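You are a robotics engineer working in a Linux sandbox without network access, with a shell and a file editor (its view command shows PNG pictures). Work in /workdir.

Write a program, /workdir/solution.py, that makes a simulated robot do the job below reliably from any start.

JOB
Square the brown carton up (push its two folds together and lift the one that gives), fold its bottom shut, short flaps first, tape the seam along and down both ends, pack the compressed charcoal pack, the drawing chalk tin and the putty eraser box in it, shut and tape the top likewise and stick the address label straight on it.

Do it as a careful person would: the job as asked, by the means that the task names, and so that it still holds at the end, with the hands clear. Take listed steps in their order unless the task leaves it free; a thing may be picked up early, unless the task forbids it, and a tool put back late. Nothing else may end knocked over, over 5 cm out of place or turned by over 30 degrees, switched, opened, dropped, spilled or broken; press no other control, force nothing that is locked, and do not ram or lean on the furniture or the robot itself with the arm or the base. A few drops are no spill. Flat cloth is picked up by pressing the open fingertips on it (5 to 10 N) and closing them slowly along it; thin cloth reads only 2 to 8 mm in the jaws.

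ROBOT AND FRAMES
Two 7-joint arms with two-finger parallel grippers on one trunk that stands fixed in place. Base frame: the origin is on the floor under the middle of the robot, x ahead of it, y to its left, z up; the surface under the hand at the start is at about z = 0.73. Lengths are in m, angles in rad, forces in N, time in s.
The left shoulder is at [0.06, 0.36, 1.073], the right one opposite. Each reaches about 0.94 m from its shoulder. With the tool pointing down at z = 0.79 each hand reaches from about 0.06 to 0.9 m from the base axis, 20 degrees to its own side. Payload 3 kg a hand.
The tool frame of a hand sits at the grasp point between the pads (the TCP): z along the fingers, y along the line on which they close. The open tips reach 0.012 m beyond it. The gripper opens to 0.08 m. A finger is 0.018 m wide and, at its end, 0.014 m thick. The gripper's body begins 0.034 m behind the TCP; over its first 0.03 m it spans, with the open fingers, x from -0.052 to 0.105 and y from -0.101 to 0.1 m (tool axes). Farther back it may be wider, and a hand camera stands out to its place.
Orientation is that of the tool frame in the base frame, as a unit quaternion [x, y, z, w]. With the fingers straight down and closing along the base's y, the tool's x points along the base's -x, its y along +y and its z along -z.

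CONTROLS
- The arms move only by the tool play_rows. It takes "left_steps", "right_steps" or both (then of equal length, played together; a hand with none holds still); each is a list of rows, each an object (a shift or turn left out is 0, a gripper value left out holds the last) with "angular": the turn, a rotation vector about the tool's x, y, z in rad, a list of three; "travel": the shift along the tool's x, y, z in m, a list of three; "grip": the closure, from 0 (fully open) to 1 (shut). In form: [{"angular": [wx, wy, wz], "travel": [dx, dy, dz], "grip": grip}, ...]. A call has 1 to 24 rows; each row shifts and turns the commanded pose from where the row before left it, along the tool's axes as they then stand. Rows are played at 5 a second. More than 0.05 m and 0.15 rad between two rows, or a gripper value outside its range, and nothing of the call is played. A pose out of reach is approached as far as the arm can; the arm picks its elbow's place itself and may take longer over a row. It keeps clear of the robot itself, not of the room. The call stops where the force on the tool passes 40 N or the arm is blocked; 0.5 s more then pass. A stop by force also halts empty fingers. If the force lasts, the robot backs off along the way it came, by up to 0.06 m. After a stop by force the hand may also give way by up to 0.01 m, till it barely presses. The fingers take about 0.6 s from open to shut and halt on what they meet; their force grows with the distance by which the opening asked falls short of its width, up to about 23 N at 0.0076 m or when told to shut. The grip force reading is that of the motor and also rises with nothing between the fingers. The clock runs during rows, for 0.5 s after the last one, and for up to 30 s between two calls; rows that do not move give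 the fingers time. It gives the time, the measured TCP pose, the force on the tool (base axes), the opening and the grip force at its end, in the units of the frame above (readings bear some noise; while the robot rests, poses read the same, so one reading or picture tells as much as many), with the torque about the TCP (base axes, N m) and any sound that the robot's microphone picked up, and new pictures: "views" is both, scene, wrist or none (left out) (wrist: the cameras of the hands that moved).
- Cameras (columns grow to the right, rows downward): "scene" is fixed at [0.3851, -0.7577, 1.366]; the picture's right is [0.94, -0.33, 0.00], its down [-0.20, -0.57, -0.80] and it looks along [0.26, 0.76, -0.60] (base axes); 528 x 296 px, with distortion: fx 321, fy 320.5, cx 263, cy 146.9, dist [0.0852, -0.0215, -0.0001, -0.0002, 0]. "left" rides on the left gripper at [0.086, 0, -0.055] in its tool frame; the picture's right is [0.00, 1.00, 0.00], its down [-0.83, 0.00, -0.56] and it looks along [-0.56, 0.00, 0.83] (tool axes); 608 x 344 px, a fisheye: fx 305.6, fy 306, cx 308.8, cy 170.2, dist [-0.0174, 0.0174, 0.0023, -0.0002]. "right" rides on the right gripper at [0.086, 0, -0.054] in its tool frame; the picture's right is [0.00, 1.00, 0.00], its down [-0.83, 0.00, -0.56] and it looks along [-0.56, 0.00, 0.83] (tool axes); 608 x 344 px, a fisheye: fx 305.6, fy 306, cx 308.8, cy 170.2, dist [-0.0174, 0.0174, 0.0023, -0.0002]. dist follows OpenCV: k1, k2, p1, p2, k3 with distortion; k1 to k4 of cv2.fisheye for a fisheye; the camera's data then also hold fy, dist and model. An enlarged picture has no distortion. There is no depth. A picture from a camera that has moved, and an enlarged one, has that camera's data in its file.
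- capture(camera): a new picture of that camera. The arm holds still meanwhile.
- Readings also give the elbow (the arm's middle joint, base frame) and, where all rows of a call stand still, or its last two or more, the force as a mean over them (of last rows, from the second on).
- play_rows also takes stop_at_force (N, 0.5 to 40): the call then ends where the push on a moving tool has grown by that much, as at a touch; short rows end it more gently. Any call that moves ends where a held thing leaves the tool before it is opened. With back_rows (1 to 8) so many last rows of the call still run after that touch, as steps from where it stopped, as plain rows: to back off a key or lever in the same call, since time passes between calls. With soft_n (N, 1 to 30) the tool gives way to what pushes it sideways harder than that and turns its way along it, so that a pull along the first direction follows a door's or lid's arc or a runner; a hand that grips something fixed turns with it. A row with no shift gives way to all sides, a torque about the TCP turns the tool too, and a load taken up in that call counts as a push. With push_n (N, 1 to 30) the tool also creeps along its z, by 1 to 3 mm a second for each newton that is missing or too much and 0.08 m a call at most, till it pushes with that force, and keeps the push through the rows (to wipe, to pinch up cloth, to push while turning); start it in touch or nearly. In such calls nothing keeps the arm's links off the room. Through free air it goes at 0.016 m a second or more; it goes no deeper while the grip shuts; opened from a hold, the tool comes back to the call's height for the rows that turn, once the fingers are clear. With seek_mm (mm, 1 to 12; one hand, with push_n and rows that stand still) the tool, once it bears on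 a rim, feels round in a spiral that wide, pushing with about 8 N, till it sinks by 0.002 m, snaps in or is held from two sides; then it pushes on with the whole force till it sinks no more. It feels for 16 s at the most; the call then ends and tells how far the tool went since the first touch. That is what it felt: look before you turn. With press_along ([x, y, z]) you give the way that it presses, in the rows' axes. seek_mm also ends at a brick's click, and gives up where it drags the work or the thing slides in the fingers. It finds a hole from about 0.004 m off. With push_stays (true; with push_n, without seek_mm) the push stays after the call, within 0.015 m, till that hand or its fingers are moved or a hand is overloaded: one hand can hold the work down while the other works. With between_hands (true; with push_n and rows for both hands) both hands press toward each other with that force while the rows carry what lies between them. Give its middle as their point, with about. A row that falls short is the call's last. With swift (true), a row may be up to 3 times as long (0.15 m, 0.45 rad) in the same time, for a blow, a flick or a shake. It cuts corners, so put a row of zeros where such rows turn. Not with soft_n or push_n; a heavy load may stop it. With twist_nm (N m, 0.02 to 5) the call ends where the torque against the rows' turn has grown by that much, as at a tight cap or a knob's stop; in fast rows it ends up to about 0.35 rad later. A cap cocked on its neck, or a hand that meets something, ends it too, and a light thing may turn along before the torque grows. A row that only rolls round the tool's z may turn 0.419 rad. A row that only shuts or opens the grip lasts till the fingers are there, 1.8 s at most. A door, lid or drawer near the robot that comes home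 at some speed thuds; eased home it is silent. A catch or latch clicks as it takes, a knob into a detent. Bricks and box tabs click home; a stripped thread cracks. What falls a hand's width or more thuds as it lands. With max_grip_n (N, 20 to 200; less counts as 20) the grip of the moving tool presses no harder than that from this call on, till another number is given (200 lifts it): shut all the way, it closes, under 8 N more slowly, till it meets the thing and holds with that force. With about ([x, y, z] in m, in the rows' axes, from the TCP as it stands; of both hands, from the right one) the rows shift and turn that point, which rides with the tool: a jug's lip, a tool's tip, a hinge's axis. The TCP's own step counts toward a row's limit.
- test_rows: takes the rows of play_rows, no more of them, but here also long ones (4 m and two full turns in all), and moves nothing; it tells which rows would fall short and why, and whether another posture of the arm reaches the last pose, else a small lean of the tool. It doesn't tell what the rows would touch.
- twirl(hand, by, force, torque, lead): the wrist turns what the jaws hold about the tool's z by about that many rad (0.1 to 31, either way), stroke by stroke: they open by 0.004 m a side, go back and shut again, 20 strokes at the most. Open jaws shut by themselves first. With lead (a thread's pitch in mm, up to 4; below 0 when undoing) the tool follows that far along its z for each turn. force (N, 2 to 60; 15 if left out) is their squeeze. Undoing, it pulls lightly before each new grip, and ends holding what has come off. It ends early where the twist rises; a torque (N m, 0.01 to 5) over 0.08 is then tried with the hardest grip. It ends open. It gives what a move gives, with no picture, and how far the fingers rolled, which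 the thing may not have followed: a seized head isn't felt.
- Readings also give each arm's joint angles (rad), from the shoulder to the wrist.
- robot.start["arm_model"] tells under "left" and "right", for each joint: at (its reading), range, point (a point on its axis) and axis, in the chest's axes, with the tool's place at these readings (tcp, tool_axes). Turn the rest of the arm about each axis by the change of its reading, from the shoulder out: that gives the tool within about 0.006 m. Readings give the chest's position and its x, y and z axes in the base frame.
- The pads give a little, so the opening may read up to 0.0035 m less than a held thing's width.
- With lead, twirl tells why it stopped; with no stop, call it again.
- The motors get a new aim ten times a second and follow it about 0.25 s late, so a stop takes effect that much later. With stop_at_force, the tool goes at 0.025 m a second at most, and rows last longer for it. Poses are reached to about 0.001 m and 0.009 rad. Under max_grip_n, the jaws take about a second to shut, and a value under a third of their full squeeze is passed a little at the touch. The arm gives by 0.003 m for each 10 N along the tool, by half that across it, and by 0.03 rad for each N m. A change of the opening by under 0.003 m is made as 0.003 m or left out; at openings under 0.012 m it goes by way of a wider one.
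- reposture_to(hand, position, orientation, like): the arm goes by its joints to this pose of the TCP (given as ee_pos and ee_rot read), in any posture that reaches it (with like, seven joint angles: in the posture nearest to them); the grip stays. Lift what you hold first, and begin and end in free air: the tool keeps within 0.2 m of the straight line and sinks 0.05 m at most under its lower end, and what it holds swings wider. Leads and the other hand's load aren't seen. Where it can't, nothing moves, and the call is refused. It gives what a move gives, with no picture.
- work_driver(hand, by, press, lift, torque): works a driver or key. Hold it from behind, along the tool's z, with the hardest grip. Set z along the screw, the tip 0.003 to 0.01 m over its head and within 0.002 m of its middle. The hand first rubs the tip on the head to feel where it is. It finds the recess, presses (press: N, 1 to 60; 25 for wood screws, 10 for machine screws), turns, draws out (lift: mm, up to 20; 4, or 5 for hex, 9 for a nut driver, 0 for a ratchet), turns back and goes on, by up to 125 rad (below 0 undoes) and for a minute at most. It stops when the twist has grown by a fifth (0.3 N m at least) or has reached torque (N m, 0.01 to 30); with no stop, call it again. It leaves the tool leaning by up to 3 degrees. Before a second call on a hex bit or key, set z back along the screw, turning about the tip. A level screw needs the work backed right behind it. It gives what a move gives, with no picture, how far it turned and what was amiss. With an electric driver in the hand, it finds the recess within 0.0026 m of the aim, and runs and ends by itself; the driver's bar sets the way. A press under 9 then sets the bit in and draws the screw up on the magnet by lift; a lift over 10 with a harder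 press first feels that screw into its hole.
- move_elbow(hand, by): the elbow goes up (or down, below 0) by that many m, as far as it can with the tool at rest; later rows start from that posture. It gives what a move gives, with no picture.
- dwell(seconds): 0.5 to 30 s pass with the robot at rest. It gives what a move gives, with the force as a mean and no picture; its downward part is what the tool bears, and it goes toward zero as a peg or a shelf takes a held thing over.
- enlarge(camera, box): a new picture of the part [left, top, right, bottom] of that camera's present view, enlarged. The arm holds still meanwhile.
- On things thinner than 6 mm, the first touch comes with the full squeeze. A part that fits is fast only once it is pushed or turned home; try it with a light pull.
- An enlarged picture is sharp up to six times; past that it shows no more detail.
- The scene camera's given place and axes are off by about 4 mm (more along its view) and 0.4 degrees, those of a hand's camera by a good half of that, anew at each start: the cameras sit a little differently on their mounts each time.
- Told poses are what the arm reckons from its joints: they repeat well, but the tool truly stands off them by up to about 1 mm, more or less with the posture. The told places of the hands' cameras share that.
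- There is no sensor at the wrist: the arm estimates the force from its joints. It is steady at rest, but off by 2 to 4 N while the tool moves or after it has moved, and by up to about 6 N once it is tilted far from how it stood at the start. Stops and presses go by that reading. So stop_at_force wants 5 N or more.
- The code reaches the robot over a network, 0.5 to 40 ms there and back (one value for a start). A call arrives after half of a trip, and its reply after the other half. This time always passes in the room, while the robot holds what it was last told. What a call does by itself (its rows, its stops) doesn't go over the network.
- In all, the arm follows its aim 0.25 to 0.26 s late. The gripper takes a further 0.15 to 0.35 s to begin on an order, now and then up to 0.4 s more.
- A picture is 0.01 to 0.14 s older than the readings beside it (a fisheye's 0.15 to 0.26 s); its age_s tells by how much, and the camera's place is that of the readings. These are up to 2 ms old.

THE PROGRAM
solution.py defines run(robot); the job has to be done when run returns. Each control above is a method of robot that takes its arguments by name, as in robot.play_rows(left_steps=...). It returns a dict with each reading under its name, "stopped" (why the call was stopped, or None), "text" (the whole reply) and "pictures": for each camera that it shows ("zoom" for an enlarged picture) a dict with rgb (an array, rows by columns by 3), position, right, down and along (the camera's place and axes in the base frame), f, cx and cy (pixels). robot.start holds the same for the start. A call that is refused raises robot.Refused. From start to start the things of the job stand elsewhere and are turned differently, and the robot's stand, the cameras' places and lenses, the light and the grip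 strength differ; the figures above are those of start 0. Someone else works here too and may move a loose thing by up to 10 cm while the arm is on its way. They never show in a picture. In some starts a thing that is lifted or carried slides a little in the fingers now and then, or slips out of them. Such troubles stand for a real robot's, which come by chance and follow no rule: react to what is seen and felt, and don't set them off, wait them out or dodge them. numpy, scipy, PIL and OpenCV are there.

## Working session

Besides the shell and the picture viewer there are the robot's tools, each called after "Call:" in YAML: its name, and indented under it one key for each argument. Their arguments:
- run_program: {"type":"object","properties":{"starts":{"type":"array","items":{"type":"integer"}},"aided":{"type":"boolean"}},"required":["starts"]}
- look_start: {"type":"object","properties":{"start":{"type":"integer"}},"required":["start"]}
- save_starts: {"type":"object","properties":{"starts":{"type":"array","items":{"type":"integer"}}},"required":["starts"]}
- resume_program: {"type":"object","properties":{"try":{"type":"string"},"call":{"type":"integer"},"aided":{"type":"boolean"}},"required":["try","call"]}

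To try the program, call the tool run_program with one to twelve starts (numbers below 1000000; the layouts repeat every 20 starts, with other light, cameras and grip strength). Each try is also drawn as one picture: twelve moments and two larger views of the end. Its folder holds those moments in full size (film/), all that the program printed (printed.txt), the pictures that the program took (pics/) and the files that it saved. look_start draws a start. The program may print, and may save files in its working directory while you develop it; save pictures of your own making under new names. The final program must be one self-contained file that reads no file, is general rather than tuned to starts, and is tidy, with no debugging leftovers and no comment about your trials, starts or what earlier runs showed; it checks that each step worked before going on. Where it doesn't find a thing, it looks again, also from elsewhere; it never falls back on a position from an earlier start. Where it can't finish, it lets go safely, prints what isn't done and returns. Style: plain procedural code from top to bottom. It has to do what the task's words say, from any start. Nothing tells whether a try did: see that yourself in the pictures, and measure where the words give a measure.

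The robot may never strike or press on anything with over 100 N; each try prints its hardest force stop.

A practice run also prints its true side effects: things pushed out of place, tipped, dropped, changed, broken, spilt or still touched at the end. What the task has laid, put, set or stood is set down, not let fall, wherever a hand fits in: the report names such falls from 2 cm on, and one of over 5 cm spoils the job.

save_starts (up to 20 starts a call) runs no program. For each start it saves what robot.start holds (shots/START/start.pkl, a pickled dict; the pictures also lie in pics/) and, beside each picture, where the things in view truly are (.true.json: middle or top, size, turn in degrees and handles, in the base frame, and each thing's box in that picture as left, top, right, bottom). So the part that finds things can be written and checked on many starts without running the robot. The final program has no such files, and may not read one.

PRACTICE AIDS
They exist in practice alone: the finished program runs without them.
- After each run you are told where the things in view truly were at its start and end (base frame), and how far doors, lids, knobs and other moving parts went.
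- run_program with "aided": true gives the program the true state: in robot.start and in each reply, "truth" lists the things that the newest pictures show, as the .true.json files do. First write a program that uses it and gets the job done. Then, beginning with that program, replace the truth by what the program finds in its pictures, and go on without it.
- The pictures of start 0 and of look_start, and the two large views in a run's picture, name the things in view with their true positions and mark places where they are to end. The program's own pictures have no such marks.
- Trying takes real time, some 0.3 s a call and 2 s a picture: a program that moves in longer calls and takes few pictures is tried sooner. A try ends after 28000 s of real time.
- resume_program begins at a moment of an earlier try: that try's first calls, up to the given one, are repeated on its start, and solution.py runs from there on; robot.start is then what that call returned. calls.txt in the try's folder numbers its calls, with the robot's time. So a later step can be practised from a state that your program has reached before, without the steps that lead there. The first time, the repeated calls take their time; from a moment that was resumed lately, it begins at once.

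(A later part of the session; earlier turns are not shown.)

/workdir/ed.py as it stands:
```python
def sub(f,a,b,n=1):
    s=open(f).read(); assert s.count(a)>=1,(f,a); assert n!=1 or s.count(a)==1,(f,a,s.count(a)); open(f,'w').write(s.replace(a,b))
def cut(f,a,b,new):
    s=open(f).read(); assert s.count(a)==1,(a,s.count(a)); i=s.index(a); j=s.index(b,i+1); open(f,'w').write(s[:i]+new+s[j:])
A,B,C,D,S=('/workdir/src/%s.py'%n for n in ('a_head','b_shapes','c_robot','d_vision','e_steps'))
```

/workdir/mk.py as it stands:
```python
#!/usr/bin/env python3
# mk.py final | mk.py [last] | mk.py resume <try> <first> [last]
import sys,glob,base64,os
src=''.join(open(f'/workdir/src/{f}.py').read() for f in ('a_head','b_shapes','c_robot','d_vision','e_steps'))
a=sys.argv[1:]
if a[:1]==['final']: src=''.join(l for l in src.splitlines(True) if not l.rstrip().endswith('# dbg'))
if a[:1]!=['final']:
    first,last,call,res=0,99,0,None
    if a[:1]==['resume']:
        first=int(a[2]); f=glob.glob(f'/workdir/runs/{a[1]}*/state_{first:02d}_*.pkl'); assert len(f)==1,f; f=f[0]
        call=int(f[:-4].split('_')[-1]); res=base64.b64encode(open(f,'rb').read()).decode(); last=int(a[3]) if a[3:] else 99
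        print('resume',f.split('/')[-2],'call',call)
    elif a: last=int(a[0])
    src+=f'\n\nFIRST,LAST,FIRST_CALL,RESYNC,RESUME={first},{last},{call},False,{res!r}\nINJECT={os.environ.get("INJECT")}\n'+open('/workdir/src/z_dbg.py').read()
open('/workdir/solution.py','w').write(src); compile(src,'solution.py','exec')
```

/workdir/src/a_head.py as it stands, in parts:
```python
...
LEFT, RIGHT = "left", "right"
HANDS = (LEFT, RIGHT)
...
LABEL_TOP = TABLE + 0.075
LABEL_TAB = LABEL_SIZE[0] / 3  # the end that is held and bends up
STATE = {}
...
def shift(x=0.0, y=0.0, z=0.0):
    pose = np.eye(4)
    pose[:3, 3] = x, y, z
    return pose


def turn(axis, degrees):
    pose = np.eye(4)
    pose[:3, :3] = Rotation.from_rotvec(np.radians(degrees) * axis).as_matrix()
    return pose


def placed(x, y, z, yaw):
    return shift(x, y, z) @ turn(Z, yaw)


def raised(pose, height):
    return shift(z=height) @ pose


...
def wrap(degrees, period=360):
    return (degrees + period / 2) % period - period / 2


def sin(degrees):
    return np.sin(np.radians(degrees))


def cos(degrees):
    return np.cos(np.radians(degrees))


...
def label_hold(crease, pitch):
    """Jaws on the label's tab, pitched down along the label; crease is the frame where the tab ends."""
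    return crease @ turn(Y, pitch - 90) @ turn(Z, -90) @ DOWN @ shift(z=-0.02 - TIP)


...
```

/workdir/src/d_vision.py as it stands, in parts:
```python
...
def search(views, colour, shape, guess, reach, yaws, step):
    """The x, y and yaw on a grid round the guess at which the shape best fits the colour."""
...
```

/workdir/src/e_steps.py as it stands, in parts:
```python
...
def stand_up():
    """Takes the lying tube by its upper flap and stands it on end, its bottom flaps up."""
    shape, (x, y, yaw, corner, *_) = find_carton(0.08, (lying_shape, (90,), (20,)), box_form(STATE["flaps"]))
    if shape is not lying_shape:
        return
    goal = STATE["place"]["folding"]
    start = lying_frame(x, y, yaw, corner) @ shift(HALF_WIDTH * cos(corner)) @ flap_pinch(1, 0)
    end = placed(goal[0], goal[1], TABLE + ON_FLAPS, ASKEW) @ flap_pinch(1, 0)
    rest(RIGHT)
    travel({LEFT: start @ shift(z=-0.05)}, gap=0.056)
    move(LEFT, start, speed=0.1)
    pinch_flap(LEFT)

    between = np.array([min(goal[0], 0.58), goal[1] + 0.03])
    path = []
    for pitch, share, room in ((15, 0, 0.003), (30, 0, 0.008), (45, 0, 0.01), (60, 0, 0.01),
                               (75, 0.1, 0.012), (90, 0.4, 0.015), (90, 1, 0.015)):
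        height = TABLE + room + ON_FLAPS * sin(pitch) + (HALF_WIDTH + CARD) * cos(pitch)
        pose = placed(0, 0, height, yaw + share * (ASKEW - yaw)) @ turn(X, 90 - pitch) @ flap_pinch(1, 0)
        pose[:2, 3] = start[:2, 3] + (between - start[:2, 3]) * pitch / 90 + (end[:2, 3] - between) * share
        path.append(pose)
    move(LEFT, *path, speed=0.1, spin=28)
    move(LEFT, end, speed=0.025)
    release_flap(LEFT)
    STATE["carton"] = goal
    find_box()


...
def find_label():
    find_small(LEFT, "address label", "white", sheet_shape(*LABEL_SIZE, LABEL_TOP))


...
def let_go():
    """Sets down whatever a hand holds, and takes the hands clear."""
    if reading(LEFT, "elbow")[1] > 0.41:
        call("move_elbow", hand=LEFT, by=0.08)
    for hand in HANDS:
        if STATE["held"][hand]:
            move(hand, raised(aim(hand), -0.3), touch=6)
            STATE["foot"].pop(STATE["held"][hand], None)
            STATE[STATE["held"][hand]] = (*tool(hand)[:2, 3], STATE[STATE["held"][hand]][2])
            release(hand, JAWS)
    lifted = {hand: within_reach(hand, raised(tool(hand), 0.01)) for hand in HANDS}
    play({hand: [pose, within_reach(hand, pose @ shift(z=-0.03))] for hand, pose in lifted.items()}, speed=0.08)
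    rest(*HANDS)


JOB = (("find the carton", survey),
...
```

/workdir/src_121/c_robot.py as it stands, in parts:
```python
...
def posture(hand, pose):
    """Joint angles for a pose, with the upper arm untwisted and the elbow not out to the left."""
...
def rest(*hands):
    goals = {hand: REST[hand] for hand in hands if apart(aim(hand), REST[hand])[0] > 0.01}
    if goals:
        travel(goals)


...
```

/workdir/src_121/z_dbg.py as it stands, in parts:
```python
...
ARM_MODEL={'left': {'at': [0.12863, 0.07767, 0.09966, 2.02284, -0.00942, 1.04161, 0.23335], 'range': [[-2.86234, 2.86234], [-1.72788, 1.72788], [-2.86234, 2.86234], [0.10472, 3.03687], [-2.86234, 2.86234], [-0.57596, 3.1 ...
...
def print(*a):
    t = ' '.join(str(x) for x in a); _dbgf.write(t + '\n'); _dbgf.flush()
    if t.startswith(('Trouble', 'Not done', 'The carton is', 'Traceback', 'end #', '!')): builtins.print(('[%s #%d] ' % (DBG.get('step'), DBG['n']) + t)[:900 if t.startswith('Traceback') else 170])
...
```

```bash
cd /workdir && for r in runs/125_*; do echo $r $(grep -h "DROOP" $r/dbg.txt | cut -c6-| tr '\n' '|'); grep -h GAINS $r/dbg.txt | awk 'NF<8' | tr -d '\n' | sed 's/GAINS//g'; echo; done; sed -n '/== 6/,/== 7/p' runs/125_start134/dbg.txt | grep -v "fit\|heard: rip$" | cut -c1-120; ./lg 125_start143 34 42
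```

```text
runs/125_start134 0.94 1.04 1.7| 0.93 1.02 2.1| 0.97 1.03 0.9|
 [0.49 0.38 0.33 0.33] [0.24 0.21 0.09 0.01] [0.48 0.38 0.32 0.32] [0.24 0.21 0.1  0.01] [0.45 0.35 0.32 0.32] [0.19 0.18 0.18 0.16] [0.4  0.31 0.26 0.25] [0.2  0.16 0.17 0.18]
runs/125_start139 0.88 1.02 3.5| 0.94 1.04 1.8|
 [0.49 0.41 0.38 0.37] [0.21 0.19 0.18 0.17] [0.41 0.33 0.31 0.31] [0.18 0.16 0.16 0.18]
runs/125_start142 0.88 1.04 3.3| 1.0 1.07 -0.1|
 [0.54 0.43 0.37 0.36] [0.21 0.21 0.19 0.18] [0.49 0.37 0.32 0.32] [0.24 0.19 0.16 0.18]
runs/125_start143 0.94 1.0 1.7| 0.96 1.0 1.3|
 [0.47 0.42 0.43 0.43] [0.22 0.18 0.19 0.17] [0.41 0.36 0.34 0.34] [0.22 0.18 0.19 0.19]
runs/125_start146 1.01 1.03 -0.2| 1.0 1.02 -0.1|
 [0.61 0.49 0.4  0.39] [0.18 0.2  0.19 0.18] [0.57 0.47 0.38 0.34] [0.45 0.21 0.2  0.19]
runs/125_start203 0.97 1.05 0.7| 0.98 1.06 0.6|
 [0.59 0.49 0.43 0.44] [0.22 0.18 0.17 0.14] [0.54 0.42 0.36 0.35] [0.37 0.2  0.17 0.21]
== 6 tape the bottom  #125 t228
DROOP 0.94 1.04 1.7
PRESS 0.118 3.1 0.0219 19.8
PRESS 0.116 3.7 0.0219 19.8
PRESS 0.114 4.2 0.0222 20.5
PRESS 0.112 4.3 0.0222 20.7
   #161 roll:1221 heard: rip, rip, rip
   #162 roll:1221 heard: rip, rip
PRESS -0.118 2.8 0.0234 20.0
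PRESS -0.116 3.3 0.0237 20.4
PRESS -0.114 4.0 0.0237 20.4
PRESS -0.112 4.4 0.0243 19.8
   #173 roll:1221 heard: snap
GAINS [0.55 0.55 0.54 0.55 0.56 0.56 0.55 0.55 0.54 0.55 0.61]
GAINS [0.49 0.38 0.33 0.33]
GAINS [0.24 0.21 0.09 0.01]
Trouble: the tape does not cover the seam and both ends
GAINS [0.55 0.54 0.53 0.54 0.54 0.56 0.54 0.55 0.53 0.52 0.62]
GAINS [0.48 0.38 0.32 0.32]
GAINS [0.24 0.21 0.1  0.01]
DROOP 0.93 1.02 2.1
PRESS 0.118 3.9 0.0219 19.8
PRESS 0.116 3.8 0.0222 20.3
PRESS 0.114 3.9 0.0225 20.4
PRESS 0.112 4.0 0.0225 19.7
   #217 roll:1221 heard: rip, rip
   #227 roll:1221 heard: rip, rip, rip, rip
   #228 roll:1221 heard: rip, rip, rip
PRESS -0.118 3.2 0.0231 20.9
PRESS -0.116 3.8 0.0231 20.3
PRESS -0.114 3.8 0.0237 19.8
PRESS -0.112 4.1 0.024 20.0
   #239 roll:1221 heard: snap
GAINS [0.54 0.55 0.54 0.54 0.54 0.54 0.54 0.54 0.53 0.53 0.6 ]
GAINS [0.45 0.35 0.32 0.32]
GAINS [0.19 0.18 0.18 0.16]
== 7 lay the tape gun aside  #253 t450
34 t57 lay_out_flat:918| R[0.62,-0.3232,0.7547] F[-4.2,-0.2,18.4] o0.0799 | lw=2 c[0.62,-0.241,0.732] y-88 t0 | 
35 t58 lay_out_flat:919| R[0.6199,-0.3231,0.7765] F[1.4,-0.4,0.1] o0.0799 | lw=2 c[0.62,-0.241,0.732] y-88 t0 | 
36 t62 travel:488| L[0.4676,-0.1718,1.0287] F[-0.8,-1.1,0.0] o0.0799 R[0.4683,-0.4733,1.0292] F[1.2,-1.1,0.0] o0.0799 | lw=2 c[0.62,-0.241,0.732] y-88 t0 | 
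39 t67 travel:488| L[0.6171,-0.1093,0.7699] F[0.0,-1.6,0.1] o0.0500 R[0.6257,-0.5039,0.786] F[1.2,1.1,-1.5] o0.0498 | lw=2 c[0.62,-0.241,0.732] y-88 t0 | 
40 t68 break_folds_open:942| L[0.6158,-0.1096,0.7445] F[-2.6,0.8,-2.6] o0.0500 R[0.6261,-0.5038,0.7605] F[1.6,-0.4,-0.9] o0.0498 | lw=2 c[0.62,-0.241,0.732] y-88 t0 | 
41 t69 break_folds_open:944| L[0.6155,-0.1161,0.7439] F[-0.8,1.0,-0.9] o0.0500 R[0.6259,-0.4966,0.76] F[1.7,-0.6,0.9] o0.0498 | lw=2 c[0.62,-0.239,0.732] y-88 t0 | stopped in row 3 (left hand): the force on the tool passed its limit at 40 N (the read
42 t70 let_go:1605| L[0.6152,-0.112,0.7829] F[0.6,1.9,-2.7] o0.0500 R[0.6265,-0.5102,0.7973] F[2.2,0.5,-0.6] o0.0498 | lw=2 c[0.62,-0.239,0.732] y-88 t0 | 
```

```bash
cd /workdir && awk '$1>=425 && $1<=447' runs/125_start203/log.txt | grep -v capt | cut -d'|' -f1,2 | sed 's/F\[[^]]*\]//g' | cut -c1-170; cat > t38.py <<'E'
from dv import *
import re
s=open('src/z_dbg.py').read(); exec(re.search(r'ARM_MODEL=.*',s).group(0))
STATE.update({"arm model":ARM_MODEL,"readings":{"chest position":[0,0,1.073]}})
def grasp_of(x,y,yaw,pitch=48): return label_hold(placed(x, y, LABEL_TOP + 0.001, wrap(yaw, 180)) @ shift(-LABEL_TAB / 2), pitch)
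for lab in ((0.663,0.122,-14),(0.724,0.109,-6),(0.64,0.2,0)):
    g=grasp_of(*lab); back=-turn(Z,lab[2])[:3,0]
    a0=shift(*0.035*back)@g@shift(0,0.015-LABEL_TAB*sin(48),LABEL_TAB*(1-cos(48)))
    for n,p in (('hover',raised(g@shift(z=-0.07),0.06)),('a0',a0),('grasp',g)): print(lab,n,p[:3,3],posture(LEFT,p).round(2))
E
python3 t38.py
```

```text
425 t747 play straighten:468<travel:484 | L[0.6221, -0.1495, 1.0677]  o0.0636 E[0.34 0.34 1.24] 
426 t750 repo straighten:471<travel:484 | L[0.6221, -0.1487, 1.0677]  o0.0636 E[0.24 0.22 1.31] 
427 t754 play travel:488<look_at:703 | L[0.4691, -0.0615, 1.0971]  o0.0636 E[0.11 0.31 1.39] R[0.4731, -0.3631, 1.0988]  o0.0560 E[-0.03 -0.34  1.39] 
430 t758 play travel:488<look_at:703 | R[0.7551, -0.3355, 0.9372]  o0.0560 E[ 0.31 -0.38  1.28] 
432 t764 play travel:488<rest:495 | R[0.4793, -0.5791, 1.1013]  o0.0560 E[ 0.05 -0.38  1.4 ] 
433 t767 play travel:488<look_at:703 | L[0.5912, 0.1189, 1.0278]  o0.0636 E[0.17 0.29 1.37] 
435 t771 play travel:488<hover_over:781 | L[0.5788, 0.1406, 0.9417]  o0.0795 E[0.15 0.16 1.32] 
437 t773 play take_label:1526<<module>:74 | L[0.5881, 0.1391, 0.8328]  o0.0305 E[0.25 0.21 1.29] 
438 t774 play let_go:1605<<module>:74 | L[0.5694, 0.1439, 0.865]  o0.0305 E[0.22 0.22 1.32] R[0.4798, -0.578, 1.1416]  o0.0560 E[ 0.05 -0.38  1.4 ] 
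439 t776 play straighten:468<travel:484 | L[0.5685, 0.1426, 1.0599]  o0.0305 E[0.04 0.22 1.37] 
440 t781 repo straighten:471<travel:484 | L[0.4801, 0.1602, 1.1002]  o0.0305 E[0.05 0.35 1.4 ] 
441 t782 play travel:488<rest:495 | L[0.4802, 0.1599, 1.1001]  o0.0305 E[0.05 0.35 1.4 ] R[0.4806, -0.5799, 1.0996]  o0.0560 E[ 0.06 -0.38  1.4 ] 
442 t785 play travel:488<look_at:703 | L[0.5918, 0.1201, 1.0288]  o0.0305 E[0.18 0.31 1.37] 
444 t790 play travel:488<hover_over:781 | L[0.5784, 0.1399, 0.9412]  o0.0795 E[0.2  0.31 1.37] 
446 t792 play take_label:1526<<module>:74 | L[0.5897, 0.1387, 0.8119]  o0.0297 E[0.28 0.31 1.31] 
447 t795 play take_label:1527<<module>:74 | L[0.6269, 0.1295, 0.8272]  o0.0297 E[0.29 0.3  1.3 ] 
(0.663, 0.122, -14) hover [0.5783 0.1431 0.9418] [ 0.28  0.2   0.    2.23 -2.2   0.03  0.65]
(0.663, 0.122, -14) a0 [0.5884 0.1406 0.8116] [ 0.36  0.51  0.    2.1  -2.74  0.21  1.27]
(0.663, 0.122, -14) grasp [0.6238 0.1318 0.8298] [ 0.33  0.54  0.    1.98 -2.63  0.12  1.13]
(0.724, 0.109, -6) hover [0.6372 0.1181 0.9418] [ 0.3   0.31  0.    2.12 -1.69  0.13  0.26]
(0.724, 0.109, -6) a0 [0.6476 0.117  0.8116] [ 0.34  0.62  0.    1.92 -2.25  0.2   0.86]
(0.724, 0.109, -6) grasp [0.6838 0.1132 0.8298] [ 0.3   0.66 -0.    1.83 -2.05  0.15  0.63]
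(0.64, 0.2, 0) hover [0.5527 0.2    0.9418] [ 0.22  0.06  0.    2.43 -2.    0.16  0.6 ]
(0.64, 0.2, 0) a0 [0.5632 0.2    0.8116] [ 0.29  0.41  0.    2.28 -2.5   0.32  1.17]
(0.64, 0.2, 0) grasp [0.5996 0.2    0.8298] [ 0.25  0.43 -0.    2.18 -2.42  0.25  1.05]
```

```bash
cd /workdir && python3 - <<'E'
from ed import *
sub(S,'''    rest(RIGHT)
    find_label()
    grasp = grasp_of''','''    rest(*HANDS)
    find_label()
    grasp = grasp_of''')
E
INJECT="{'gun':lambda r:[int(x) for x in r.integers(10,40,3)]}" python3 mk.py 7
```

```text
(no output)
```

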